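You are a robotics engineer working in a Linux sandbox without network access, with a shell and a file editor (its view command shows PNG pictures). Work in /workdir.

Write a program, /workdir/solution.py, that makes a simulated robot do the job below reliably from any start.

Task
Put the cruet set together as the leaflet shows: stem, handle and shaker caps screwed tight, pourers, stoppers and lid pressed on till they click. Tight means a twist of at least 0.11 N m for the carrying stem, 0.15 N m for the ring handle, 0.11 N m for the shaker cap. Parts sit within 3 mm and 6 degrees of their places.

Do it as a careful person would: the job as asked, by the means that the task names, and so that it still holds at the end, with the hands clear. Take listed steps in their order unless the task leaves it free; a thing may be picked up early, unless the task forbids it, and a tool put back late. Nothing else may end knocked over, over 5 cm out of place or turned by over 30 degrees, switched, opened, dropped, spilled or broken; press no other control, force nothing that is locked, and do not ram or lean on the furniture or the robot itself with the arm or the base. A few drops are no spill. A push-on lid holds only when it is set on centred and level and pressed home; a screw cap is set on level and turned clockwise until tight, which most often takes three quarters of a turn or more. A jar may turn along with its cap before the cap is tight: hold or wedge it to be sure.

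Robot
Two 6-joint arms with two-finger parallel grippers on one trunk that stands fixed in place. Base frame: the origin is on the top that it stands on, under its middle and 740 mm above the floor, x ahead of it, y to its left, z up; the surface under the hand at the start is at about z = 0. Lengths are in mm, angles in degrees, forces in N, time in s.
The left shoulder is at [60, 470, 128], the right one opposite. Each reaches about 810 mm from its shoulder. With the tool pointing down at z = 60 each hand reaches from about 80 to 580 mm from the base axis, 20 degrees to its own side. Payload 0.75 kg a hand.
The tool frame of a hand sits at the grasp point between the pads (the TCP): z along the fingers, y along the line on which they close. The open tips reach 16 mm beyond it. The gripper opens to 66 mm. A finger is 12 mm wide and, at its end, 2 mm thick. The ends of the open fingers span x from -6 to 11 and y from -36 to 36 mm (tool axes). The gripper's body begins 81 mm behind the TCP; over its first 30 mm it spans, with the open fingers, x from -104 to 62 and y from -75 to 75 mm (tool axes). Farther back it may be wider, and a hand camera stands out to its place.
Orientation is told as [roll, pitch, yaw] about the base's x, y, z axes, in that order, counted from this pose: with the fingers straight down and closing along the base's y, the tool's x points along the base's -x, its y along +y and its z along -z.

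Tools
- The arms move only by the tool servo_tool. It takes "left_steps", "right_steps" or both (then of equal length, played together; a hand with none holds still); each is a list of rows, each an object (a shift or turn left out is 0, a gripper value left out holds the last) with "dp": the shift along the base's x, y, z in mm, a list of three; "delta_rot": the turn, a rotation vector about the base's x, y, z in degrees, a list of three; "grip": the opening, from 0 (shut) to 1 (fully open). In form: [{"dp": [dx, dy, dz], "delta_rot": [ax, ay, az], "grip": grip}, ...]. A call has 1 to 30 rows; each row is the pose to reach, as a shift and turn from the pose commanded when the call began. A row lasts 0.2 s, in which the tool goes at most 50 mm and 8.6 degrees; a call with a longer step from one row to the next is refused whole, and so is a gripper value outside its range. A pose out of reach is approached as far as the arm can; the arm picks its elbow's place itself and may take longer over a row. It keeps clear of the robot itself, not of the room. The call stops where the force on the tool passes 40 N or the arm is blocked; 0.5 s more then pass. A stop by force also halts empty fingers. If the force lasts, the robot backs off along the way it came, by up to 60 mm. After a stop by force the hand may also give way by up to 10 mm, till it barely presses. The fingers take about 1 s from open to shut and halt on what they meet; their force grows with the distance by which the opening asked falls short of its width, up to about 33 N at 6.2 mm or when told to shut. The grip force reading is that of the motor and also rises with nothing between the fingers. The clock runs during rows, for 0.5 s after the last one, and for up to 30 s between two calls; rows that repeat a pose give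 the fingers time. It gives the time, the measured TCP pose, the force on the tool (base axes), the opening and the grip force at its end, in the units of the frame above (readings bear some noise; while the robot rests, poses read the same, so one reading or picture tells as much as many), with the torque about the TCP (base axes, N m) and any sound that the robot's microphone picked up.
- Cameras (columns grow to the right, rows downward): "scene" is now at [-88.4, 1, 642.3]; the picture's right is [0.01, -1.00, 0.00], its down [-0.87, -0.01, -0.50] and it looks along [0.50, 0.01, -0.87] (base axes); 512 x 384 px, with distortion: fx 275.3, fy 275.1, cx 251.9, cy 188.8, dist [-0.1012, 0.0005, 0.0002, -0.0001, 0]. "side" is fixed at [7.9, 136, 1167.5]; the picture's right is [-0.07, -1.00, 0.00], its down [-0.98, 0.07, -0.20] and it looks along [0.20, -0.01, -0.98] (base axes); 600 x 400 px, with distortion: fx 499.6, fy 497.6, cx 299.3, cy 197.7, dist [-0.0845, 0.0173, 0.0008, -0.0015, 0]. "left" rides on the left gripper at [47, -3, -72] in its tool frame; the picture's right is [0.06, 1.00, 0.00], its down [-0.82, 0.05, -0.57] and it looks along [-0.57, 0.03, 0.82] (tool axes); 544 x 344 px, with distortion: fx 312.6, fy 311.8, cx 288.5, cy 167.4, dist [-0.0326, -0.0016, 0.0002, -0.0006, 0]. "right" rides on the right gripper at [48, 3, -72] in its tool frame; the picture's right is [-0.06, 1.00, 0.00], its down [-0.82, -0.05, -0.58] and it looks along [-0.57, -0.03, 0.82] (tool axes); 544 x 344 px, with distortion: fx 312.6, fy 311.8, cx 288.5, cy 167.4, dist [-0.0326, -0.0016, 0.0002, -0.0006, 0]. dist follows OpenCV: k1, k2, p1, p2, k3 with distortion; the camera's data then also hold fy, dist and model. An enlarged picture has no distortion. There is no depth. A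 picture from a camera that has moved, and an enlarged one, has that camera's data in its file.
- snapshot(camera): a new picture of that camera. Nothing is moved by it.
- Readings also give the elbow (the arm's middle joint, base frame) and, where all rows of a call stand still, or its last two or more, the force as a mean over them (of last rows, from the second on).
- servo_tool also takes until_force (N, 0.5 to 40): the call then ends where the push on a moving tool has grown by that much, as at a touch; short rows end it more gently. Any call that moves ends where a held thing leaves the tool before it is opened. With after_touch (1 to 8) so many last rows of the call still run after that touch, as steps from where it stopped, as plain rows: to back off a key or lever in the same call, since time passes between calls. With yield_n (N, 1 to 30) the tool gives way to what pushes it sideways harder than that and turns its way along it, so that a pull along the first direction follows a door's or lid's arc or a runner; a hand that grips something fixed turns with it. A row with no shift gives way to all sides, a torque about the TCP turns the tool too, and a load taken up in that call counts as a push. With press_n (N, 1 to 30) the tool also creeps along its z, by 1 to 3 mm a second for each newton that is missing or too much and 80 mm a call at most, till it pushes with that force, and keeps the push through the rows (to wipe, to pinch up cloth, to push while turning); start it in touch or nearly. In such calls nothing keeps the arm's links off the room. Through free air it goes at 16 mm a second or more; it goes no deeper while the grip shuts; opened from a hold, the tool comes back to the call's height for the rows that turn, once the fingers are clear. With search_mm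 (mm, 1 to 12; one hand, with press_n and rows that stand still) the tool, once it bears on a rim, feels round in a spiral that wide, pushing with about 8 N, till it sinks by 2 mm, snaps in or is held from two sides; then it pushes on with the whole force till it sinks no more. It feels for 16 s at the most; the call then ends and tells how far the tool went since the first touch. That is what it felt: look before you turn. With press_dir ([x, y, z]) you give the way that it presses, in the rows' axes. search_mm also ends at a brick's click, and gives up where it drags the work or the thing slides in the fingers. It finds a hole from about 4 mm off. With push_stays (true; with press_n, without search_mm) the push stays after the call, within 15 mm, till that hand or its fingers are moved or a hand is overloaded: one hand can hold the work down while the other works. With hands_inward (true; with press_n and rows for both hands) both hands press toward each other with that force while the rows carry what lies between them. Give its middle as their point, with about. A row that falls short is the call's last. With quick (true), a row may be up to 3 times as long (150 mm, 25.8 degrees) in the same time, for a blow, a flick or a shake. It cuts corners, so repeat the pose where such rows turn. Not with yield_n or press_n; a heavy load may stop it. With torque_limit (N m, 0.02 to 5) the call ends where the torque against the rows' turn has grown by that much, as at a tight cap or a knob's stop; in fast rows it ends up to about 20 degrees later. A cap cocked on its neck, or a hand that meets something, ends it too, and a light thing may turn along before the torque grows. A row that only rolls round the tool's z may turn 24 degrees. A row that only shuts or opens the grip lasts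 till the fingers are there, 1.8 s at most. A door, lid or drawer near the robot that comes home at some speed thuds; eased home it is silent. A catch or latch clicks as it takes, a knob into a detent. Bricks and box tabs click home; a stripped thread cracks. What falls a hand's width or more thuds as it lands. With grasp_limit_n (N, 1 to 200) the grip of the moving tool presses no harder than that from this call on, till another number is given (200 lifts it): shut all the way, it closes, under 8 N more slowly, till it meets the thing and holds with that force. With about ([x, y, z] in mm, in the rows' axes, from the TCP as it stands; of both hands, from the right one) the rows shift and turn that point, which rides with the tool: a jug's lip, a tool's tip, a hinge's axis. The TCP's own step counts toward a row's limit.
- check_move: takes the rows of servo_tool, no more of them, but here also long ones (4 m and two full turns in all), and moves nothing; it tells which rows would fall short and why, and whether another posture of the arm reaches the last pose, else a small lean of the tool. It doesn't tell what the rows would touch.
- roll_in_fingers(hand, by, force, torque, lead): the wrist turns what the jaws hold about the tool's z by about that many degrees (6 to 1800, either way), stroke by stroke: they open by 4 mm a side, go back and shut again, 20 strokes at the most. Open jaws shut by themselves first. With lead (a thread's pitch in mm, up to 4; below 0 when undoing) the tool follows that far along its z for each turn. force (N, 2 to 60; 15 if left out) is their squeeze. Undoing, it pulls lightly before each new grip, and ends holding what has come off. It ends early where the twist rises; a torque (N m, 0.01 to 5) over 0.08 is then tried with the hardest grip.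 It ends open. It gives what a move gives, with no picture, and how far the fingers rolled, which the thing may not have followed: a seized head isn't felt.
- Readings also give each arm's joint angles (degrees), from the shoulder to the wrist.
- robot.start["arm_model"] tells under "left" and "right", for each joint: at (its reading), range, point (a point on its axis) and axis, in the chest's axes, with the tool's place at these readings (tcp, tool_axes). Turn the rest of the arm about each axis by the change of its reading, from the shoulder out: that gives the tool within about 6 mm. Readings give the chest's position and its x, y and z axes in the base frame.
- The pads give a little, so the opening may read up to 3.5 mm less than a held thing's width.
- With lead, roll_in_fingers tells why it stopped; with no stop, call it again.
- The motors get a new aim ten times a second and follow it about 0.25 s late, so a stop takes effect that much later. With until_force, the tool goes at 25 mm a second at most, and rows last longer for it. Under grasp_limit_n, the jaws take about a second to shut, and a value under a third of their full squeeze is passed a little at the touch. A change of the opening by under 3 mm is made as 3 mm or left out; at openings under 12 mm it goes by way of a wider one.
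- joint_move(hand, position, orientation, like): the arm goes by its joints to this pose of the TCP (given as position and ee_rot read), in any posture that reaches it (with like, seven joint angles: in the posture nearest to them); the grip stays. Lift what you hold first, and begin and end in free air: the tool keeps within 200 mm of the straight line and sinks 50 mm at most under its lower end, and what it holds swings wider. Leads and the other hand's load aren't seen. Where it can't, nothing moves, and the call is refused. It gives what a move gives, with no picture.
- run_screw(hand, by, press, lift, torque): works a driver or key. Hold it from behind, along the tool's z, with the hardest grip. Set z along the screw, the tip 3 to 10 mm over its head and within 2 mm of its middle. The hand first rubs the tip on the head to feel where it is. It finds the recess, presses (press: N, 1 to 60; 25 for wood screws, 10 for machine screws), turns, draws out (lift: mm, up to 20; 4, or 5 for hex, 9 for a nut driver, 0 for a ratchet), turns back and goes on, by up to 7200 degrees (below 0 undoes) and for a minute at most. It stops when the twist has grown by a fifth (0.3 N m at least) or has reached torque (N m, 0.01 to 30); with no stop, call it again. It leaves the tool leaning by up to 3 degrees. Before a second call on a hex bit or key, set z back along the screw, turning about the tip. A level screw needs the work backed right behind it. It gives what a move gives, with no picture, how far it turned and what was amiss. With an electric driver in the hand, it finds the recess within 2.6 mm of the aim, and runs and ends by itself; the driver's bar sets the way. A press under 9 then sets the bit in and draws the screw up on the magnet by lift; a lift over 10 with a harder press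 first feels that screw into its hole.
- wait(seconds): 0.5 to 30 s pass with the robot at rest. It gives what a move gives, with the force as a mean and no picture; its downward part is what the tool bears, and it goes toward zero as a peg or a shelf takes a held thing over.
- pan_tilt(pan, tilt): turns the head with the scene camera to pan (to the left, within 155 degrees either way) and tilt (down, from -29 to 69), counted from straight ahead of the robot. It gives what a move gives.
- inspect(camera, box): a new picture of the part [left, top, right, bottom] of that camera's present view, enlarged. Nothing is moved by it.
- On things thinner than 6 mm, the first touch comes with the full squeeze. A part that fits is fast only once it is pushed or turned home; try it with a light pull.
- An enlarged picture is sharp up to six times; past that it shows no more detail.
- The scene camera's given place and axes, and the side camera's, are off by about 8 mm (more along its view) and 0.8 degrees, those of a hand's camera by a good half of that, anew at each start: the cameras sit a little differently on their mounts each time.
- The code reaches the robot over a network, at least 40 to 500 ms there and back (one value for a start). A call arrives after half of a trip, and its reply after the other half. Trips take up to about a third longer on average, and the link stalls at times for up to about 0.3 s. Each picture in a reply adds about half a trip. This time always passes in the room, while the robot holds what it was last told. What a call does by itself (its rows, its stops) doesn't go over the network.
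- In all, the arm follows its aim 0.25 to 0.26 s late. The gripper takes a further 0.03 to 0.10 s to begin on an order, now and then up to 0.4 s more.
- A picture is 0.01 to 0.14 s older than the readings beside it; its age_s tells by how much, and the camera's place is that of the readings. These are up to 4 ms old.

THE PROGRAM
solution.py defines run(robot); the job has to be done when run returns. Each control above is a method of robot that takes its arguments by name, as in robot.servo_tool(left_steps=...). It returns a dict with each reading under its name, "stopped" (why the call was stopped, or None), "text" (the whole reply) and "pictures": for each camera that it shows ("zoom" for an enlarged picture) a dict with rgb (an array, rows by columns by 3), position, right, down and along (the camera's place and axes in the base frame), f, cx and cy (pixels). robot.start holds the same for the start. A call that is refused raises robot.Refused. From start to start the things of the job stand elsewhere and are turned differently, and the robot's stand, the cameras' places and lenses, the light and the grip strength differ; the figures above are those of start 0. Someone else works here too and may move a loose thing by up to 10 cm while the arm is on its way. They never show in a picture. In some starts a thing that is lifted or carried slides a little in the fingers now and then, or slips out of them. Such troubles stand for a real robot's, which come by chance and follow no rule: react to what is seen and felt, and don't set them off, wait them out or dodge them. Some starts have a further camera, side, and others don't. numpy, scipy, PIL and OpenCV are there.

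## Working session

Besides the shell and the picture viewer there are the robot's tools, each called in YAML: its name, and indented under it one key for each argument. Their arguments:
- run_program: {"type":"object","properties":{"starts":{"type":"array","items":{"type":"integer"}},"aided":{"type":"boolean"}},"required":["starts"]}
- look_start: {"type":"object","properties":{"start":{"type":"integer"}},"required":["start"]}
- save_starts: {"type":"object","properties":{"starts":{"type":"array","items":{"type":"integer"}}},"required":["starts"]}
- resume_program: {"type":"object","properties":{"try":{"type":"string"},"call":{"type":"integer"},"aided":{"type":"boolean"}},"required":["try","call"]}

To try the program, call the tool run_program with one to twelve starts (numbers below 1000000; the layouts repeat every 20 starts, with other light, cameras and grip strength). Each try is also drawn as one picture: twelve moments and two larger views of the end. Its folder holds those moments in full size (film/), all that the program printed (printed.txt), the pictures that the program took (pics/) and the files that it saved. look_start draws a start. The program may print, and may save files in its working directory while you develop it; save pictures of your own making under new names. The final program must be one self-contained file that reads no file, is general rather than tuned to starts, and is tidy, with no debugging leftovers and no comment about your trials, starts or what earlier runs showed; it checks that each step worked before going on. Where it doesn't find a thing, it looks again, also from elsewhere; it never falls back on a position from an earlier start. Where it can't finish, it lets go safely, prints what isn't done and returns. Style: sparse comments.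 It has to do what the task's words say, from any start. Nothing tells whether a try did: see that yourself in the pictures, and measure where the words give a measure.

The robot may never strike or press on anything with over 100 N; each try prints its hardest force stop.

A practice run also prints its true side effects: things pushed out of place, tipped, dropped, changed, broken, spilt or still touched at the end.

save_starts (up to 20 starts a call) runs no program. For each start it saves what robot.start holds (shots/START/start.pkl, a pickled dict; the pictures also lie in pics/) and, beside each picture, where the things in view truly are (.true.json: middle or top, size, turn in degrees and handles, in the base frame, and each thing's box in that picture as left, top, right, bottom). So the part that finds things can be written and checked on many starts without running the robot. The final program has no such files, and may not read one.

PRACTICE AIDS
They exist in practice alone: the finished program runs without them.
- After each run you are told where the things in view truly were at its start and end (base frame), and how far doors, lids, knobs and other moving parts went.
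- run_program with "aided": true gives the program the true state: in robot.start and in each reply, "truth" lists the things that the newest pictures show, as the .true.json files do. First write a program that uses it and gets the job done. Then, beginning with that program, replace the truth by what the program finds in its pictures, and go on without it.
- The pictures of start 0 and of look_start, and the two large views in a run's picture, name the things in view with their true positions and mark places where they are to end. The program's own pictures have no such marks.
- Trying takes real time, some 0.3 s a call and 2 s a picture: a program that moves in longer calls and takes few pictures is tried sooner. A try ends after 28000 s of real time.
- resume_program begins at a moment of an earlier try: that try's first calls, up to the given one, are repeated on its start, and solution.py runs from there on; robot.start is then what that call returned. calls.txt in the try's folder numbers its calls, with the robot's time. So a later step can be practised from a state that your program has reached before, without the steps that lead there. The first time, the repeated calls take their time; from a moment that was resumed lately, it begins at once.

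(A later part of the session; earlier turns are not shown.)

View /workdir/tmp/a.png

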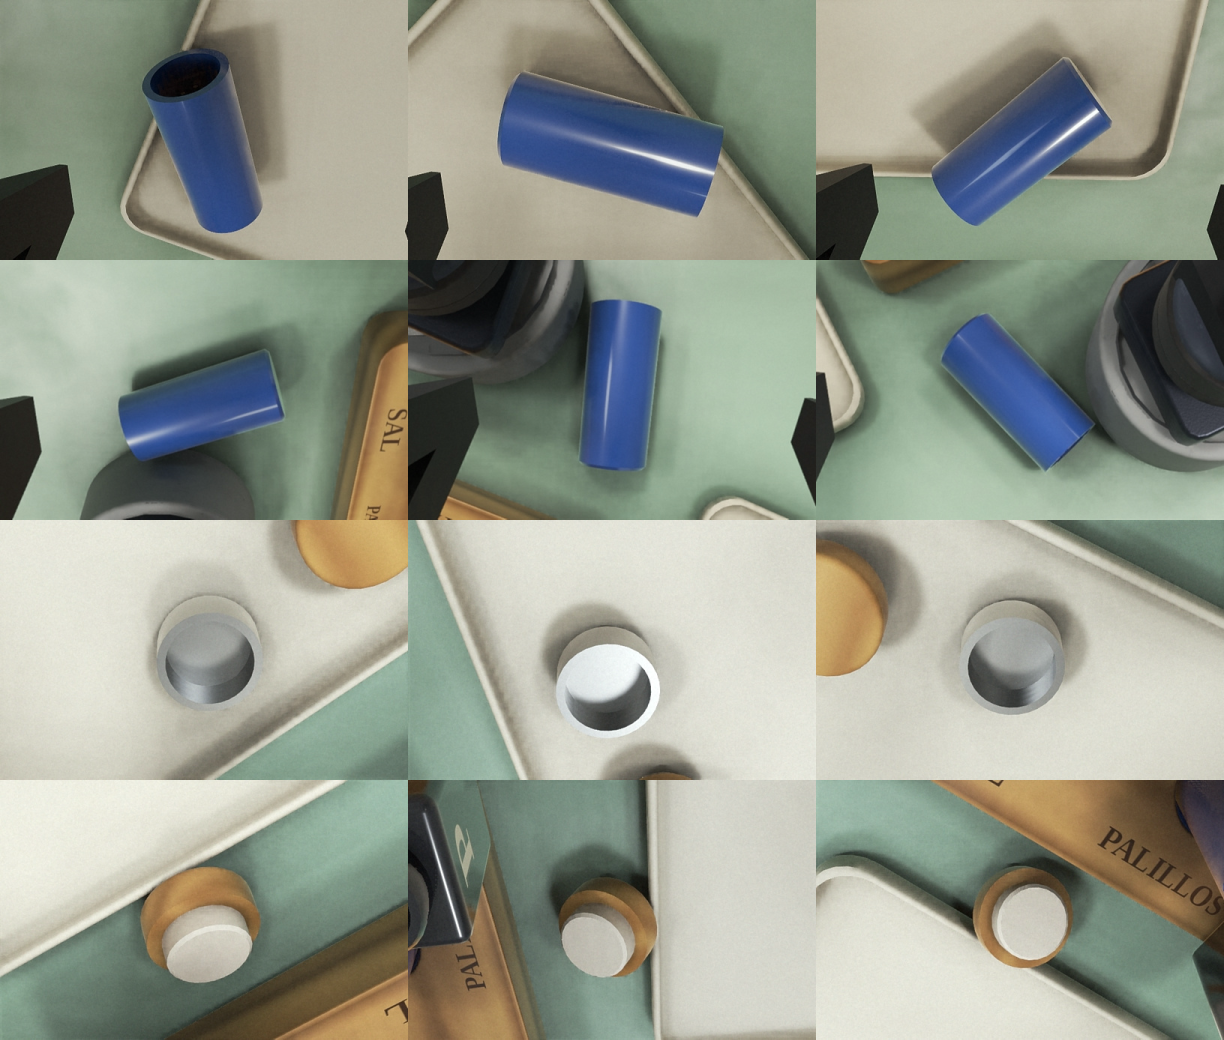

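```bash
cd /workdir; ls; wc -l src/*.py
```

```text
build.py
dev.py
dimfit.py
drops.py
exp
hands.py
lint.py
mock.py
mont.py
offl.py
pics
runs
shots
showfit.py
solution.py
src
start0
stud.py
summ.py
svy.py
tmp
tw.py
   190 src/arm.py
   111 src/devhook.py
   293 src/fit.py
   765 src/job.py
   155 src/kin.py
   174 src/model.py
   204 src/plan.py
   230 src/see.py
  2122 total
```

```bash
cd /workdir; cat src/job.py
```

```text
# ---------------------------------------------------------------- keeping track of the table

STEPS = [  # part, kind, tint, base; its height on the base when home, and when it first meets the mouth
    ('stem', STEM, 'steel', 'block', BLOCK_TOP, 46.0),
    ('oil cruet', OIL, 'green', 'block', POCKET_FLOOR, BLOCK_TOP),
    ('vinegar cruet', VINEGAR, 'red', 'block', POCKET_FLOOR, BLOCK_TOP),
    ('oil pourer', OIL_POURER, 'green', 'oil cruet', 93.0, 105.0),
    ('vinegar pourer', VINEGAR_POURER, 'red', 'vinegar cruet', 80.0, 92.0),
    ('oil stopper', OIL_STOPPER, 'green', 'oil pourer', 23.1, 37.3),
    ('vinegar stopper', VINEGAR_STOPPER, 'red', 'vinegar pourer', 23.1, 37.3),
    ('salt shaker', SHAKER, 'white', 'block', POCKET_FLOOR, BLOCK_TOP),
    ('pepper shaker', SHAKER, 'black', 'block', POCKET_FLOOR, BLOCK_TOP),
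    ('salt cap', CAP, 'grey', 'salt shaker', 52.5, 62.0),
    ('pepper cap', CAP, 'grey', 'pepper shaker', 52.5, 62.0),
    ('pot', POT, 'blue', 'block', POCKET_FLOOR, BLOCK_TOP),
    ('lid', LID, 'wood', 'pot', 62.0, 70.0),
    ('ring', RING, 'steel', 'stem', 120.0, 130.0)]
THREADS = {STEM: (1440, 0.11), CAP: (540, 0.11), RING: (1440, 0.15)}  # length in degrees, twist when tight
PUSH_FITS = (*POURERS, *STOPPERS, LID)
HOVER = 24
POSTURES = [  # roll, lean and distance of a hand's camera in the calibration views
    (0, 0, 290), (-70, -20, 260), (-140, 15, 270), (0, -35, 240), (70, 10, 260), (140, 25, 290)]
CLEARINGS = [(60, 0, 0), (400, 0, 0), (200, 130, 0), (200, -130, 0), (300, 400, 0), (300, -400, 0)]


class Seat:
    """Where a part belongs on its base, and how deep it goes in or on from the first touch."""

    def __init__(self, base, place, depth):
        self.base, self.place, self.depth = base, place, depth

    @property
    def pose(self):
        return self.base.pose @ self.place


class Bench:
    """The things on the table as last seen, and the cameras and arms that look at them."""

    def __init__(self, robot):
        self.robot = robot
        self.arms = [Arm(robot, hand) for hand in SIDE]
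        self.head_error, self.earlier, self.setbacks = np.eye(4), None, 0
        self.block = Thing('block', BLOCK, 'wood')
        self.trays = [Thing('tray', TRAY, 'white') for _ in SIDE]
        self.cups = [Thing('cup', CUP, 'pale') for _ in SIDE]
        self.parts = {}
        for name, kind, tint, base, height, mouth in STEPS:
            part = self.parts[name] = Thing(name, kind, tint)
            place = frame([*SEATS.get(name, (0, 0)), height])
            part.seat = Seat(self.parts.get(base, self.block), place, mouth - height)

    def things(self):
        return [t for t in (self.block, *self.trays, *self.parts.values(), *self.cups) if t.pose is not None]

    def move_block(self, T):
        self.block.pose = T
        for part in self.parts.values():
            if part.base:
                part.pose = part.base.pose @ part.place

    def far_edge(self):
        return max([apply(t.pose, sheet(*(BLOCK_HALF if t is self.block else TRAY_HALF), 0))[:, 0].max()
                    for t in self.things() if t.kind in (BLOCK, TRAY)], default=480.0)

    def room(self, *skip):
        """The table and what stands on it; a lost part may be anywhere, and the leaflet leans behind the trays."""
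        skip = [*skip, *(arm.load for arm in self.arms)]
        far = max([self.far_edge()] + [t.middle[0] + 30 for t in self.things() if t.held_before])
        floor = max([part.kind.height + TRAY_FLOOR for part in self.parts.values() if part.pose is None], default=-3)
        behind = [(far + 500 + gap, 0, 0, 500, 2000, 0, top) for gap, top in ((15, 45), (40, 90), (65, 135), (90, 320))]
        prisms = [p for t in self.things() if t not in skip for p in t.prisms()]
        return Room(FIXTURES + prisms + behind + [(0, 0, 0, 2000, 2000, 0, floor)])

    def travel(self, arm, T):
        arm.anchor()
        arm.follow(route(self.room(), arm, T))

    def park(self, *arms):
        for arm in arms:
            state = state_of(arm.pose)
            lean = np.clip(state[5], -25, 25) if arm.load else 0
            T = frame_of([250, 540 * SIDE[arm.hand], 240, 20 * SIDE[arm.hand], 0, lean])
            if np.linalg.norm(state[:3] - T[:3, 3]) > 35:
                self.travel(arm, T)

    def make_way(self, arm):
        self.park(*(other for other in self.arms if other is not arm))

    def overview(self):
        self.park(*self.arms)
        view = panorama(self.robot)
        view.camera = self.head_error @ view.camera
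        return view

    def survey(self, view):
        """Checks in the head camera's view that everything is where it was, and seeks what is not."""
        finder = Finder(view)
        for thing in (self.block, *self.trays):
            fit, poses = Fit(None, 0.0, 0), stances(thing.kind)
            if thing.pose is not None:
                fit = finder.judge(thing, thing.pose, 8, self.things())
                poses = [T for T in poses if thing is not self.block or T[:3, 0] @ thing.pose[:3, 0] > 0]
            if fit.share < 0.7:
                fit = best_of(fit, finder.locate(thing, poses, (50, -480), (520, 480)))
            log('   survey', thing.name, round(fit.share, 2))
            if fit.share > 0.3:
                thing.pose = view.on_table(fit.pose)
                finder.accept(thing)
            elif thing is self.block:
                raise Setback('the block is not to be seen')
        self.move_block(self.block.pose)
        missing, held = [], [arm.load for arm in self.arms]
        for part in sorted(self.parts.values(), key=lambda p: (list(TINTS).index(p.tint), -p.kind.height)):
            if part not in held:
                fit = Fit(None, 0.0, 0) if part.pose is None else finder.judge(part, part.pose, 3, self.things())
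                SHARES.append(f'{part.name[:3]}{part.name.split()[-1][:2]}={fit.share:.2f}')  # dev
                if fit.share < (GONE if part.done else SEEN):
                    missing.append(part)
                    continue
                if not part.base:
                    part.pose = shifted(rested(part.kind, fit.pose), (part.pose - fit.pose)[2, 3] * Z)
                finder.accept(part)
        log('   survey', *SHARES); SHARES.clear()
        area = (0, -560), (self.far_edge() + 30, 560)
        self.seek(finder, missing, *area, SURE)
        self.seek(finder, [part for part in missing if not part.held_before], *area, SEEN + 0.05)
        for cup, tray in zip(self.cups, self.trays):
            if tray.pose is not None:
                fit = finder.locate(cup, stances(CUP), tray.pose[:2, 3] - 90, tray.pose[:2, 3] + 90)
                cup.pose = rested(CUP, fit.pose) if fit.share > 0.55 else None
                log('   survey cup', round(fit.share, 2), fit.pose is not None and apply(inv(tray.pose), fit.pose[:3, 3]))
        self.earlier = self.earlier if self.earlier and self.setbacks else view
        finder.open *= changes(view, self.earlier)
        self.seek(finder, [part for part in missing if part.held_before and not part.done], (0, -560), (680, 560), 0.3)

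    def seek(self, finder, missing, low, high, least):
        """Searches for parts between two corners; a match that need not be sure may also lie toppled or askew."""
        for part in sorted(missing, key=lambda part: part.done):
            if part not in finder.known:
                fits = [finder.locate(part, stances(part.kind, part.kind in TIPPY or least < SURE), low, high)]
                if least < SURE and self.setbacks:
                    fits.append(finder.locate(part, stances(part.kind, askew=True), low, high))
                fits += [finder.judge(part, shifted(part.seat.pose @ T, k * part.seat.depth * Z), 3)
                         for T in stances(part.kind) for k in (0, 0.4, 0.8) if part.held_before]
                fit = best_of(*fits)
                log('   seek', part.name, round(fit.share, 2), fit.pose is not None and (fit.pose[:3, 3], fit.pose[:3, 2]), TRUE(part, fit.pose))
                if fit.share > least:
                    part.pose, part.base, part.done = rested(part.kind, fit.pose), None, False
                    finder.accept(part)

    def peer(self, target, radius, *posture):
        """A view of the surroundings of a point by the hand on that side, if it can take one."""
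        arm = self.arms[int(target[1] < 0)]
        T = lookout(self.room(), arm, target, *posture)
        if T is None or arm.load:
            return None
        self.make_way(arm)
        self.travel(arm, T)
        arm.open_to(66)
        return arm.view(padded(target[None], radius))

    def look_around(self, part):
        """Searches the table with the hands' cameras for a part that the head does not see."""
        grid = np.array(list(itertools.product((140, 280, 400), (-420, -260, -80, 80, 260, 420), (0.0,))))
        for target in sorted(grid, key=lambda target: np.linalg.norm(target - part.last_at)):
            view = self.peer(target, 130, 0, 20, 300)
            if view:
                finder = Finder(view)
                for thing in self.things():
                    finder.accept(thing)
                for least in (SURE, SEEN + 0.05):
                    self.seek(finder, [part], target[:2] - 130, target[:2] + 130, least)
                if part.pose is not None:
                    return
        part.not_at.clear()
        raise Setback(f'the {part.name} is not to be found')

    def spot(self, part):
        return np.r_[part.middle[:2], ground(part.middle[None], self.things())]

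    def study(self, part):
        """Tells from several sides how a fallen part lies."""
        kind, screen = part.kind, screens(part, part.pose, self.things())
        views = [self.peer(part.middle, kind.height / 2 + 30, roll, -10, 200) for roll in (0, 115, -115)]
        poses = [part.pose] + [shifted(T, self.spot(part)) for T in stances(kind, True, True)]
        evidence, T = max((weigh(filter(None, views), kind, T, screen) for T in poses), key=lambda fit: fit[0])
        log('STUDY', part.name, STUDIED(self, part, views), round(evidence), round(angle(T[:3, 2], Z)), TRUE(part, T))
        if evidence < 0:
            part.not_at.append(part.middle)
            part.lose()
            raise Setback(f'the {part.name} is not where it was seen')
        part.pose = rested(kind, T)

    def calibrate(self):
        """Finds each arm's joint offsets, and the block's place, from views of the block in varied postures."""
        seen, guess, x = [], self.block.pose, np.zeros(15)

        def block_at(x):
            return step_pose(guess, np.r_[x[12:14], 0, 0, 0, x[14]])

        def misfit(x):
            out = [x[:12] / np.tile([1, 0.7, 0.7, 2.5, 2, 3], 2), x[12:] / [8, 8, 1.5]]
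            for k, q, camera, pose, weight in seen:
                truly = fk(self.arms[k].hand, q + x[6 * k:6 * k + 6]) @ self.arms[k].mount
                out.append(weight @ pose_gap(camera @ inv(truly) @ block_at(x), pose))
            return np.concatenate(out)

        for k, arm in enumerate(self.arms):
            arm.find_mount()
            arm.open_to(66)
            for posture in POSTURES:
                T = lookout(self.room(), arm, apply(self.block.pose, BLOCK_TOP * Z), *posture)
                if T is None:
                    continue
                self.travel(arm, T)
                view = arm.view(padded(apply(self.block.pose, BLOCK.points), 25))
                fit = refine([view], BLOCK.shapes, self.block.pose, belief(20, 3), search=35)
                fit = refine([view], BLOCK.shapes, self.block.pose, belief(20, 3), start=fit.pose)
                if fit.share > SURE and fit.count > 80:
                    spread = np.linalg.inv(fit.information + 1e-6 * np.eye(6)) + np.diag([0.25] * 3 + [0.02] * 3)
                    seen.append((k, ik(arm.hand, arm.read), view.camera, fit.pose,
                                 np.linalg.inv(np.linalg.cholesky(spread))))
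                    x = optimize.least_squares(misfit, x, loss='soft_l1', f_scale=1.5).x
                    self.arms[0].offsets, self.arms[1].offsets = x[:6], x[6:12]
                    self.block.pose = block_at(x)
            self.park(arm)
            if sum(entry[0] == k for entry in seen) < 3:
                raise Setback(f'the {arm.hand} camera has too few views of the block')
        log('CALIBRATED', len(seen), x, np.abs(misfit(x)).max(), TRUE(self.block))

    def prepare(self):
        """Finds the things, and brings the arms and the head camera into agreement about them."""
        self.robot.pan_tilt(pan=0, tilt=60)
        view = self.overview()
        self.survey(view)
        before = refine([view], BLOCK.shapes, self.block.pose, belief(12, [1, 1, 8])).pose
        self.calibrate()
        view = self.overview()
        after = refine([view], BLOCK.shapes, before, belief(12, [1, 1, 8]))
        if after.share < 0.5 or np.linalg.norm(view.project(after.pose[:3, 3]) - view.project(before[:3, 3])) > 2:
            raise Setback('the block was moved while the arms were being calibrated')
        change = self.block.pose @ inv(after.pose)
        self.head_error, view.camera = change @ self.head_error, change @ view.camera
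        for thing in (*self.trays, *self.parts.values()):
            thing.pose = None
        self.survey(view)
        salt, pepper, first, second = pairs = [part for part in self.parts.values() if part.kind in (SHAKER, CAP)]
        if all(part.pose is not None for part in pairs):
            if (first.middle - second.middle) @ (salt.middle - pepper.middle) < 0:
                first.pose, second.pose = second.pose, first.pose

    def examine(self, arm, thing, search=10.0, about=None, others=()):
        """Fits a thing that is not in the hand to a new picture, from its pose and from any others given."""
        kind, guesses = thing.kind, []
        if kind is RING and not stance(thing.pose):
            others = [thing.pose @ standing([0, 0, 0], yaw) for yaw in (-32, -16, 16, 32)]
        for T in (thing.pose, *others):
            pivot = (apply(T, kind.height / 2 * Z) if about is None else about) - T[:3, 3]
            tilt = 0.5 if abs(T[2, 2]) > 0.97 else 4
            guesses.append((T, belief([6, 6, 1.5 if thing.base else 2.5], [tilt, tilt, 8 + 2 * tilt], pivot=pivot)))
        view = arm.view(padded(apply(thing.pose, kind.points), search + 3))
        fit = best_fit(view, kind, guesses, screens(thing, thing.pose, self.things()), search)
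        if thing.tint == 'white':
            fit.share /= 1 - 0.8 * view.glare(kind.shapes, fit.pose)
        return fit

    def examine_load(self, arm, knocked=False):
        """Fits the held thing to a new picture; it may have slid between the pads, or swung when it was knocked."""
        part = arm.load
        view = arm.view(padded(apply(part.pose, part.kind.points), 8))
        tool, best = arm.pose, SEEN
        T = tool @ arm.in_hand
        pad = apply(tool, PAD) - T[:3, 3]
        slid, both = (belief([3, 0.4, 3], [swing / 5, swing, 1.5], tool[:3, :3], pad) for swing in (0.4, 4))
< truncated lines 278-487 >
...)
        for height in (depth - 2.5, depth - 5, depth - 7.5, -2):
            arm.glide(here, shifted(put, height * Z), stride=3)
            here, left = shifted(put, height * Z), part.pose[2, 3] - floor
            if left > depth - 2.7 and left - height > (3.2 if part.kind.height > 60 else 4.7):
                break
        log('   peck', round(height - depth, 1), (part.pose - put @ arm.in_hand)[:3, 3], 'mouth', round(depth, 1))
        tool = arm.pose
        if left < min(6, depth - 3.5):
            arm.command([arm.aim_for(tool, force=2)] * 2)
            return None
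        arm.glide(here, shifted(put, (depth + clear) * Z))
        self.examine_load(arm, knocked=True)
        return (tool @ arm.in_hand)[:3, 3]

    def insert(self, arm):
        """Carries the held part over its seat and feels it into the mouth, allowing for the hand's drift."""
        part, seat = arm.load, arm.load.seat
        self.examine_load(arm)
        cost, put = self.best_put(self.room(), arm, part, arm.in_hand, seat.pose)
        if cost == np.inf:
            self.put_down(arm)
            raise Setback(f'the {part.name} cannot be brought to its place as it is held')
        self.approach(arm, put, (seat.depth + HOVER) * Z)
        self.examine_load(arm)
        arm.heard.clear()
        stops, drift = np.zeros((0, 3)), np.zeros(3)
        for k in range(24):
            if k % 3 == 0:
                hover = shifted(put, (seat.depth + HOVER) * Z)
                aside = vantage(self.room(), arm, seat, hover, self.things())
                if np.any(aside != hover):
                    arm.glide(hover, aside, stride=10)
                goal = self.sight(arm, seat.base, seat.place[:3, 3])
                if part.kind is CAP:
                    goal[2, 3] = seat.pose[2, 3]
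                if np.any(aside != hover):
                    arm.glide(aside, hover, stride=10)
            put = seating(arm.in_hand, goal, put, 90 if part.kind is SHAKER else 1)
            if strain(arm.hand, put) == np.inf or body_clearance(self.room(), arm.hand, put) < 2:
                raise Setback(f'the {part.name} has shifted too far in the fingers')
            nudge = likeliest(stops - goal[:3, 3], 2 + 2 * self.setbacks) - drift
            log('   aim', nudge, drift, goal[:3, 3])
            stop = self.peck(arm, shifted(put, nudge), HOVER if k % 3 == 2 else 12)
            if stop is None:
                break
            stops = np.vstack([stops, stop])
            drift += (np.clip(stop - goal[:3, 3] - nudge, -3, 3) * [1, 1, 0] - drift) / (k + 2)
        else:
            raise Setback(f'the {part.name} does not go into its place')
        log('   seated', part.name, 'pecks', k + 1, nudge[:2], part.pose[:3, 3] - goal[:3, 3], part.pose[:3, 2])
        yaw = bearing((inv(seat.pose) @ part.pose)[:, 0]) if part.kind.period else 0
        proud = np.clip(part.pose[2, 3] - goal[2, 3], 0, seat.depth - 3) if part.kind not in VESSELS else 0
        part.base, part.place = seat.base, seat.place @ standing(proud * Z, yaw)
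        self.let_go(arm, part, part.kind.width + 2 * PLAY)
        part.snapped = bool(arm.heard & {'snap', 'click'})
        self.move_block(self.block.pose)
        fit = self.examine(arm, part, search=5)
        off = fit.pose[:3, 3] - goal[:3, 3]
        log('   placed', part.name, round(fit.share, 2), off, TRUE(part, fit.pose), TRUE(seat.base))
        if fit.share > SEEN and (np.hypot(off[0], off[1]) > 5 or off[2] > max(seat.depth / 2, 8)):
            part.pose, part.base = rested(part.kind, fit.pose), None
            raise Setback(f'the {part.name} does not sit in its place')
        if fit.share < SEEN:
            raise Setback(f'the {part.name} is not where it was put')

    def swing(self, room, arm, part, hold, lean):
        """The widest range of headings, from high to low, through which a hand can turn on a part."""
        upright = standing(part.pose[:3, 3])
        best, run = [], []
        for heading in bearing(upright[:3, 3] - shoulder(arm.hand)) + np.arange(150, -151, -10):
            T = upright @ grasp(hold, heading, lean)
            free = (strain(arm.hand, shifted(T, 12 * Z)) < 6 and body_clearance(room, arm.hand, T) > 9
                    and room.clearance(apply(T, finger_points(self.gape(part)))) > 2.5)
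            run = run + [heading] if free else []
            best = max(best, run, key=len)
        return (best[0], best[-1]) if best else (0, 0)

    def gape(self, part):
        return 62 if part.kind is RING else part.kind.width + 2 * PLAY

    def plan_turning(self, part):
        """The arm, its lean, its range of headings for each hold, and the tool frame by which it comes and goes.

        The ring is held by its foot; where that leaves less than a half turn, across its hoop in between.
        """
        room, kind, best = self.room(part), part.kind, (np.inf,)
        for lean, arm in itertools.product((0, -8, 8, -15, 15, -22, 22, -29), self.arms):
            cost = (lean / 5) ** 2 + np.linalg.norm(part.middle - shoulder(arm.hand)) / 200
            if cost > best[0] or not fits_in_hand(kind, lean):
                continue
            ranges = {kind: self.swing(room, arm, part, kind, lean)}
            (high, low), least = ranges[kind], 40
            width = high - low
            if kind is RING and width < 200:
                top, bottom = ranges[HOOP] = self.swing(room, arm, part, HOOP, lean)
                width, least = min(high - bottom, top - low, top - bottom + 20) - 20, 80
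            if width < least:
                continue
            leans = [lean + more for more in (0, -10, -20) if fits_in_hand(kind, lean + more)]
            doors = [standing(part.pose[:3, 3]) @ grasp(kind, heading, other)
                     for heading in np.arange(low, high + 1, 20) for other in leans]
            entry, door = cheapest([(awkwardness(room, arm.hand, T, self.gape(part), way_out(kind, part.pose, T))
                                     + ((state_of(T)[5] - lean) / 12) ** 2, T) for T in doors])
            best = cheapest([best, (cost + 400 / width + entry / 3 + self.whim(door), arm, lean, ranges, door)])
        if best[0] == np.inf:
            raise Setback(f'neither hand has room to turn the {part.name}')
        log('SCREW', part.name, round(best[0], 1), best[1].hand, best[2], np.round(list(best[3].values())).tolist(), state_of(best[4]))
        return best[1:]

    def screw(self, part):
        """Turns a part in strokes, and in small steps toward the thread's end, till its twist has risen enough."""
        kind, (thread, tight) = part.kind, THREADS[part.kind]
        arm, lean, ranges, door = self.plan_turning(part)

        def tool(height, heading, lean):
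            R = turn(heading * Z) @ turn(lean * Y) @ DOWN
            return frame(part.pose[:3, 3] + height * Z - R @ PAD, R)

        def advance(degrees):
            part.place = part.place @ standing([0, 0, 0], -degrees * (kind is RING))
            part.place[2, 3] = part.seat.place[2, 3] + 4 * max(0, 1 - part.turned / thread)
            self.move_block(self.block.pose)

        def look():
            found = self.sight(arm, part, kind.grip_height * Z)
            advance(-bearing((inv(part.pose) @ found)[:, 0]))
            log('   look', found[:3, 3] - kind.grip_height * Z, round(bearing(found[:, 0])), TRUE(part), TRUE(self.block))

        def shift_to(goal):
            arm.open_to(self.gape(part))
            arm.anchor()
            if arm.play([tool(*state) for state in np.linspace(here, goal, 2 + int(max(abs(goal - here)) / 8))]):
                raise Setback(f'the {arm.hand} hand was stopped')
            return goal

        def stroke_from(hold):
            high, low = ranges[hold]
            start = high - (high - bearing(part.pose[:, 0]) - 90 * (hold is HOOP)) % 180 if kind is RING else high
            return low - start, hold, start

        middle, (heading, _, tilt) = np.mean(ranges[kind]), state_of(door)[3:]
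        here = entry = np.array([kind.grip_height, middle + wrap(heading - middle), tilt])
        self.approach(arm, door, way_out(kind, part.pose, door))
        arm.open_to(min(self.gape(part) + 20, 66))
        look()
        self.descend(arm, part, tool(*here), self.gape(part))
        arm.heard.clear()
        wary, limit = False, max(thread, part.turned) + 400
        while part.turned < limit and not part.done and 'crack' not in arm.heard:
            room_left, hold, start = cheapest(map(stroke_from, ranges))
            if room_left > -10:
                break
            here = shift_to(np.array([hold.grip_height, start, lean]))
            with contextlib.suppress(Setback):
                look()
            if np.linalg.norm(apply(arm.pose, PAD) - apply(tool(*here), PAD)) > 1.2:
                arm.settle(tool(*here), PAD, within=1.0)
            self.grip(arm, part, hold.width)
            while here[1] > ranges[hold][1] + 4 and part.turned < limit and not part.done:
                free = 0 if wary else thread - 70 - part.turned
                step = min(here[1] - ranges[hold][1], max(min(free, 100), 6))
                headings = np.linspace(here[1], here[1] - step, 2 + int(step / 7.5))[1:]
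                stop = arm.command([arm.aim_for(tool(here[0], h, lean), force=2) for h in headings], torque_limit=0.3)
                gone = step - wrap(state_of(arm.pose)[3] - headings[-1]) if stop else step
                here, part.turned = here - [0, gone, 0], part.turned + gone
                advance(gone)
                if not stop:
                    (part.idle if step > 20 else part.twists).append(arm.twist)
                part.done = is_tight(part.twists, part.idle, tight, stop)
                log('   stroke', round(gone), round(part.turned), 'twist', round(arm.twist, 2), apply(arm.pose, PAD) - apply(tool(*here), PAD), stop or '')
                if stop:
                    wary = True
                    break
        here = shift_to(entry)
        self.let_go(arm, part, self.gape(part))
        with contextlib.suppress(Setback):
            look()
        log('TIGHT', round(part.turned), round(100 * np.median(part.idle + [0.13])), round(100 * max(part.twists, default=0)))
        if not part.done:
            raise Setback(f'the {part.name} does not get tight')

    def press(self, part):
        """Presses a part home with the fingertips, harder and harder till it snaps in."""
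        kind = part.kind
        top, opening = (23.1, 13) if kind in POURERS else (kind.height, 0)
        room, rise, best = self.room(part), (kind.height - top + 24) * Z, (np.inf,)
        for lean, arm in itertools.product((0, -5, 5, -10, 10, -15, 15, -20, 20, -25, 25), self.arms):
            for spin in range(0, 360, 15) if (lean / 6) ** 2 < best[0] else ():
                R = turn(spin * Z) @ turn(lean * Y) @ DOWN
                T = frame(apply(part.pose, top * Z) - R @ NAIL, R)
                cost = awkwardness(room, arm.hand, T, opening, rise) + (lean / 6) ** 2 + self.whim(T)
                best = cheapest([best, (cost, arm, T)])
        if best[0] == np.inf:
            raise Setback(f'neither hand can press on the {part.name}')
        _, arm, T = best
        log('PRESS', part.name, round(best[0], 1), arm.hand, state_of(T)[3:])
        self.approach(arm, T, rise)
        arm.open_to(kind.width + 20)
        T = shifted(T, self.sight(arm, part, top * Z)[:3, 3] - apply(T, NAIL))
        arm.open_to(opening)
        above = shifted(T, rise - 19 * Z)
        arm.settle(above, NAIL, [7], within=1.0)
        arm.heard.clear()
        arm.glide(above, T)
        for force in range(5, 60, 5):
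            stop = arm.command([arm.aim_for(T, force - less) for less in (3, 1.5, 0)])
            log('   press', force, pose_gap(arm.pose, T), arm.reply[arm.hand + '_contact_force'], stop or '', arm.heard or '')
            if stop or arm.heard:
                break
        if not stop:
            arm.command([arm.aim_for(T, force * share) for share in (0.6, 0.3, 0)])
        arm.glide(T, shifted(T, rise), stride=8)
        if not arm.heard & {'snap', 'click'}:
            raise Setback(f'the {part.name} has not clicked')
        part.snapped, part.place[2, 3] = True, part.seat.place[2, 3]

    def mount(self, part):
        self.survey(self.overview())
        for lost in self.parts.values():
            if lost.pose is None:
                self.look_around(lost)
        if not part.base:
            self.insert(next((arm for arm in self.arms if arm.load), None) or self.fetch(part))
        if part.kind in THREADS:
            self.screw(part)
        if part.kind in PUSH_FITS and not part.snapped:
            self.press(part)
        part.done = True

    def withdraw(self, keep):
        """Takes the hands up and out of the way; what they hold is put back unless it is to be kept."""
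        for arm in self.arms:
            if arm.load:
                arm.shut()
            elif arm.width < 56 and arm.reply[arm.hand + '_grip_force'] > 5:
                arm.open_to(arm.width + 2 * PLAY + 1)
            arm.anchor()
            here = arm.pose
            ways = [rise * Z for rise in (70, 45, 20) if strain(arm.hand, shifted(here, rise * Z)) < np.inf]
            if ways and self.room().clearance(apply(here, finger_points(arm.width)) - 20 * Z) < 25:
                arm.glide(here, shifted(here, ways[0]), stride=10)
            if arm.load and not keep:
                self.put_down(arm)
        self.park(*self.arms)

    def persist(self, step, *arguments):
        """Tries a step several times; tells whether it worked."""
        self.failed.clear()
        for self.setbacks in range(9):
            try:
                if self.setbacks:
                    self.withdraw(keep=self.setbacks % 3 > 0)
                step(*arguments)
                return True
            except (Setback, self.robot.Refused) as setback:
                print(f'Setback: {setback}')
                self.failed.append(self.latest)
                log('SETBACK', setback)
        return False

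    def assemble(self):
        """Mounts the parts in their order, till a last look finds them all in place."""
        for _ in range(2 * len(self.parts)):
            if all(part.done for part in self.parts.values()):
                self.persist(lambda: self.survey(self.overview()))
            part = next((part for part in self.parts.values() if not part.done), None)
            if part: checkpoint(self, part.name.replace(' ', '_'))  # dev
            if part is None or not self.persist(self.mount, part):
                return


def run(robot):
    job = Job(robot)
    if job.persist(job.prepare):
        job.assemble()
    job.persist(job.withdraw, False)
    undone = [name for name, part in job.parts.items() if not part.done]
    print('Not done: ' + ', '.join(undone) if undone else 'The cruet set is put together.')
```

```bash
cd /workdir; sed -n 275,490p src/job.py
```

```text
        T = tool @ arm.in_hand
        pad = apply(tool, PAD) - T[:3, 3]
        slid, both = (belief([3, 0.4, 3], [swing / 5, swing, 1.5], tool[:3, :3], pad) for swing in (0.4, 4))
        swung = both + belief([0.3, 0.3, 99], 99, pivot=pad)
        for prior, search, handicap in ((swung if knocked else slid, 0, 0), (slid, 7, 0.03), (both, 7, 0.05)):
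            fit = best_fit(view, part.kind, [(T, prior)], (), search)
            if fit.share - handicap > best:
                best, arm.in_hand, part.pose = fit.share - handicap, inv(tool) @ fit.pose, fit.pose

    def sight(self, arm, thing, point, search=7.0):
        """Where a point of the set truly is, as a frame; the whole set is then taken to be shifted alike."""
        fit = self.examine(arm, thing, search, about=apply(thing.pose, point))
        found = standing(apply(fit.pose, point), bearing(fit.pose[:, 0]))
        if fit.share < SEEN or (thing is self.block and abs(found[2, 3] - point[2]) > 5):
            raise Setback(f'the {thing.name} is not where it was seen')
        T = shifted(self.block.pose, (found[:3, 3] - apply(thing.pose, point)) * [1, 1, 0])
        self.move_block(spun(T, bearing((inv(T) @ found)[:, 0]), found[:3, 3]) if thing is self.block else T)
        return found


# ---------------------------------------------------------------- the job

def likeliest(stops, spread):
    """How far from where it is seen a mouth most likely is, given where and how low its rim has been met."""
    offsets = np.mgrid[-5:5.1:0.25, -5:5.1:0.25, :1].reshape(3, -1).T
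    apart = np.linalg.norm((offsets[:, None] - stops)[..., :2], axis=2)
    heights = stops[:, 2] - 0.4 * np.minimum(apart, 3)
    heights -= heights.sum(1, keepdims=True) / max(len(stops), 1)
    odds = (1 - 0.9 * np.exp(-apart ** 2 / 1.6)) / (1 + 2 * heights ** 2)
    return offsets[np.argmax(odds.prod(1) / (1 + (offsets ** 2).sum(1) / spread) ** 2.5)]


def is_tight(twists, idle, needed, stopped):
    """Whether the twist has risen well past what is needed; where the pads slip, a smaller margin has to do."""
    if len(twists) < 2:
        return False
    rise = np.array(twists) - np.median(idle + [0.13, 0.13])
    steady = (rise[1:] + rise[:-1]) / 2
    wanted = 0 if stopped else 0.26 - 0.008 * np.sum(steady > 0.06)
    return steady.max() > max(wanted, needed + 0.04) or rise[-1] > 0.35


class Job(Bench):

    def __init__(self, robot):
        super().__init__(robot)
        self.chance, self.failed = np.random.default_rng(1), []
        self.origin, self.latest = None, np.eye(4)

    def whim(self, T):
        """A cost at random, and for tool frames like those that have failed, so that another way is tried."""
        alike = sum(np.all(np.abs(T - U) < [0.4, 0.4, 0.4, 25]) for U in self.failed)
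        return self.chance.uniform(0, 3 * self.setbacks) + 5 * alike

    def approach(self, arm, T, way):
        """Brings a hand to the start of its way to a tool frame."""
        self.latest = T
        self.make_way(arm)
        self.travel(arm, shifted(T, way))

    def best_take(self, room, arm, kind, pose, lean, roll):
        options = []
        for spin, cost in grip_spins(kind, pose):
            grip = grasp(kind, spin, lean, roll)
            T, opening = pose @ grip, pinch(kind, inv(grip))[1] + 2 * PLAY
            options.append((cost + awkwardness(room, arm.hand, T, opening, way_out(kind, pose, T)) + self.whim(T), T))
        return cheapest(options)

    def best_put(self, room, arm, part, in_hand, goal):
        """The best tool frame for bringing a held part to a goal; the ring is to lie along the block."""
        kind, options, opening = part.kind, [], pinch(part.kind, in_hand)[1] + 2 * PLAY
        seated = np.allclose(goal, part.seat.pose)
        on_stem, rise = kind is RING and seated, part.seat.depth + HOVER if seated else 30
        level = -bearing(in_hand[1]) * (abs(in_hand[1, 2]) < 0.7)
        for spin in (level, level + 180) if stance(goal) else range(0, 360, 15 if on_stem else kind.period or 15):
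            pose = goal @ standing([0, 0, 0], spin - 4 * on_stem)
            T = pose @ inv(in_hand)
            cost = awkwardness(room, arm.hand, T, opening, way_out(kind, pose, T), rise * Z)
            options.append((cost + self.whim(T) + 20 * (on_stem and spin % 180 > 0), T))
        return cheapest(options)

    def plan_carrying(self, room, part, start, goal, most=np.inf):
        """The cost, arm and tool frame of the best way to take a part from one pose to another."""
        best = (most, None, None)
        for (cost, lean, roll), arm in itertools.product(grip_leans(part.kind, start, goal), self.arms):
            if cost < best[0] and max(np.linalg.norm(T[:3, 3] - shoulder(arm.hand)) for T in (start, goal)) < 780:
                first, take = self.best_take(room, arm, part.kind, start, lean, roll)
                if cost + first < best[0]:
                    second = self.best_put(room, arm, part, inv(take) @ start, goal)[0]
                    best = cheapest([best, (cost + first + second, arm, take)])
        return best

    def stopovers(self, room, part, start):
        """Poses in which a part could be set down in free space, as it is or more upright."""
        spots = np.array([(x, y, 0.0) for x in range(100, 480, 20) for y in range(-400, 401, 20)])
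        spots = spots[np.hypot(spots[:, 0] - 60, np.abs(spots[:, 1]) - 470) > 240]
        spots[:, 2] = ground(spots, self.things())
        pegs = [(*apply(t.pose, peg)[:2], 0, 0, 0, 5, 20) for t in self.trays if t.pose is not None for peg in PEGS]
        around = Room([p for p in room.prisms if p[6] > TRAY_FLOOR] + pegs)
        spots = spots[around.gaps(spots * [1, 1, 0]) > 29]
        poses = [T for T in stances(part.kind, True) if stance(T) == 1 and stance(start)]
        poses = poses[::1 + len(poses) // 10] + stances(part.kind)[::2] * (stance(start) < 2)
        for target in (start[:3, 3], *CLEARINGS):
            for spot in sorted(spots, key=lambda spot: np.linalg.norm(spot - target))[:1]:
                yield from (shifted(T, spot) for T in poses if around.clearance(apply(T, part.kind.points) + spot) > 6)

    def choose(self, part, toll):
        """The arm and tool frame that take a part, and where it is first set down if that saves more than the toll."""
        room, seat = self.room(part), part.seat.pose
        best = (*self.plan_carrying(room, part, part.pose, seat), None)
        direct = best[0]  # dev
        for stop in self.stopovers(room, part, part.pose) if best[0] > toll + 4 else ():
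            second, arm, _ = self.plan_carrying(room, part, stop, seat, min(best[0] - toll, 35))
            if arm or stance(stop) < stance(part.pose):
                second = second if arm else 60
                first, arm, take = self.plan_carrying(room, part, part.pose, stop, best[0] - toll - second)
                best = (first + second + toll, arm, take, stop) if arm else best
        if best[1] is None:
            raise Setback(f'neither arm can bring the {part.name} to its place')
        log('CHOOSE', part.name, best[1].hand, round(best[0], 1), round(direct, 1), round(angle(-best[2][:3, 2], part.pose[:3, 2])), state_of(best[2]), 'ends' * int(abs(best[2][:3, 1] @ part.pose[:3, 2]) > .7), best[3] is not None and (best[3][:3, 3], best[3][:3, 2]))
        return best[1:]

    def descend(self, arm, part, take, opening):
        """Brings the open fingers from above a part to either side of it."""
        out = way_out(part.kind, part.pose, take)
        arm.open_to(opening)
        miss = arm.settle(take, PAD, (np.linalg.norm(out) - 12, 5), unit(out), within=1.3)
        if np.linalg.norm(miss) > 4:
            raise Setback(f'the fingers do not get down to the {part.name}')

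    def grip(self, arm, part, width):
        arm.shut()
        if abs(arm.width - width + 1.5) > 3.5:
            raise Setback(f'the {part.name} is not between the fingers')

    def let_go(self, arm, part, opening):
        """Opens the fingers and draws them clear."""
        here, arm.load = arm.pose, None
        arm.open_to(opening)
        arm.glide(here, shifted(here, way_out(part.kind, part.pose, here)), stride=10)

    def inspect(self, arm, part):
        """Finds a loose part anew from close by; tells whether it was about where it was taken to be."""
        kind, before = part.kind, part.pose
        arm.open_to(min(kind.width + 30, 66))
        others = [shifted(T, self.spot(part)) for T in stances(kind, True, self.setbacks > 0) if kind in TIPPY]
        fit = self.examine(arm, part, others=others)
        if fit.share < SEEN:
            part.not_at += [part.middle] * (fit.share < GONE or self.setbacks > 1)
            part.lose()
            raise Setback(f'the {part.name} is not where it was seen')
        part.pose = rested(kind, fit.pose)
        if part.pose[2, 2] > 0.97 and not kind.period:
            part.pose = standing(part.pose[:3, 3], bearing(before[:, 0]))
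        log('   found', pose_gap(part.pose, before), TRUE(part))
        return np.abs(pose_gap(part.pose, before) / [12, 12, 12, 15, 15, 15]).max() < 1

    def pick_up(self, arm, part, take):
        height, width = pinch(part.kind, inv(take) @ part.pose)
        self.descend(arm, part, take, width + 2 * PLAY)
        self.grip(arm, part, width)
        in_hand = inv(arm.pose) @ part.pose
        in_hand[1, 3] -= apply(in_hand, height * Z)[1]
        self.origin, part.turned, part.twists, part.snapped, part.held_before = part.pose, 0.0, [], False, True
        arm.load, arm.in_hand = part, in_hand
        part.not_at.clear()
        self.examine_load(arm)
        arm.glide(take, shifted(take, 30 * Z), stride=5)

    def put_down(self, arm, goal=None):
        """Sets the held part down at a goal, or else at the handiest free spot."""
        part, room = arm.load, self.room()
        self.examine_load(arm)
        cost, put = (np.inf, None) if goal is None else self.best_put(room, arm, part, arm.in_hand, goal)
        if cost == np.inf:
            cost, put, goal = cheapest([(*self.best_put(room, arm, part, arm.in_hand, T), T)
                                        for T in self.stopovers(room, part, self.origin)] + [(np.inf, None, None)])
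        if cost == np.inf:
            put, goal = self.origin @ inv(arm.in_hand), self.origin
        self.approach(arm, put, 30 * Z)
        self.examine_load(arm)
        put = seating(arm.in_hand, goal, put)
        if arm.settle(shifted(put, 4 * Z), arm.in_hand[:3, 3], [12], within=1.5)[2] > 3:
            raise Setback(f'the {part.name} does not get down to the table')
        arm.glide(shifted(put, 4 * Z), shifted(put, -1.5 * Z), stride=2)
        self.let_go(arm, part, pinch(part.kind, arm.in_hand)[1] + 2 * PLAY)
        part.pose = rested(part.kind, put @ arm.in_hand)

    def fetch(self, part):
        """Picks a part up so that it can be brought to its seat; returns the arm that holds it."""
        if part.held_before or (stance(part.pose) and part.kind not in TIPPY):
            self.study(part)
        toll = 9
        for _ in range(7):
            (arm, take, stopover), planned = self.choose(part, toll), part.pose
            self.approach(arm, take, way_out(part.kind, planned, take))
            if self.inspect(arm, part):
                self.pick_up(arm, part, part.pose @ inv(planned) @ take)
                if stopover is None:
                    return arm
                self.put_down(arm, stopover)
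                toll += 8
        raise Setback(f'no hold is found on the {part.name}')

    def peck(self, arm, put, clear):
        """Lowers the held part from over the mouth to its seat; if it meets the rim, lifts it and tells where.

        A tall part is pressed only lightly, or it would swing between the pads.
        """
        part, depth = arm.load, arm.load.seat.depth
        floor, here = (put @ arm.in_hand)[2, 3], shifted(put, (depth + 4) * Z)
        arm.settle(here, arm.in_hand[:3, 3], (4,) if part.pose[2, 3] < floor + depth + 18 else (9, 4))
        log('   above', (part.pose - put @ arm.in_hand)[:3, 3])
        for height in (depth - 2.5, depth - 5, depth - 7.5, -2):
            arm.glide(here, shifted(put, height * Z), stride=3)
            here, left = shifted(put, height * Z), part.pose[2, 3] - floor
```

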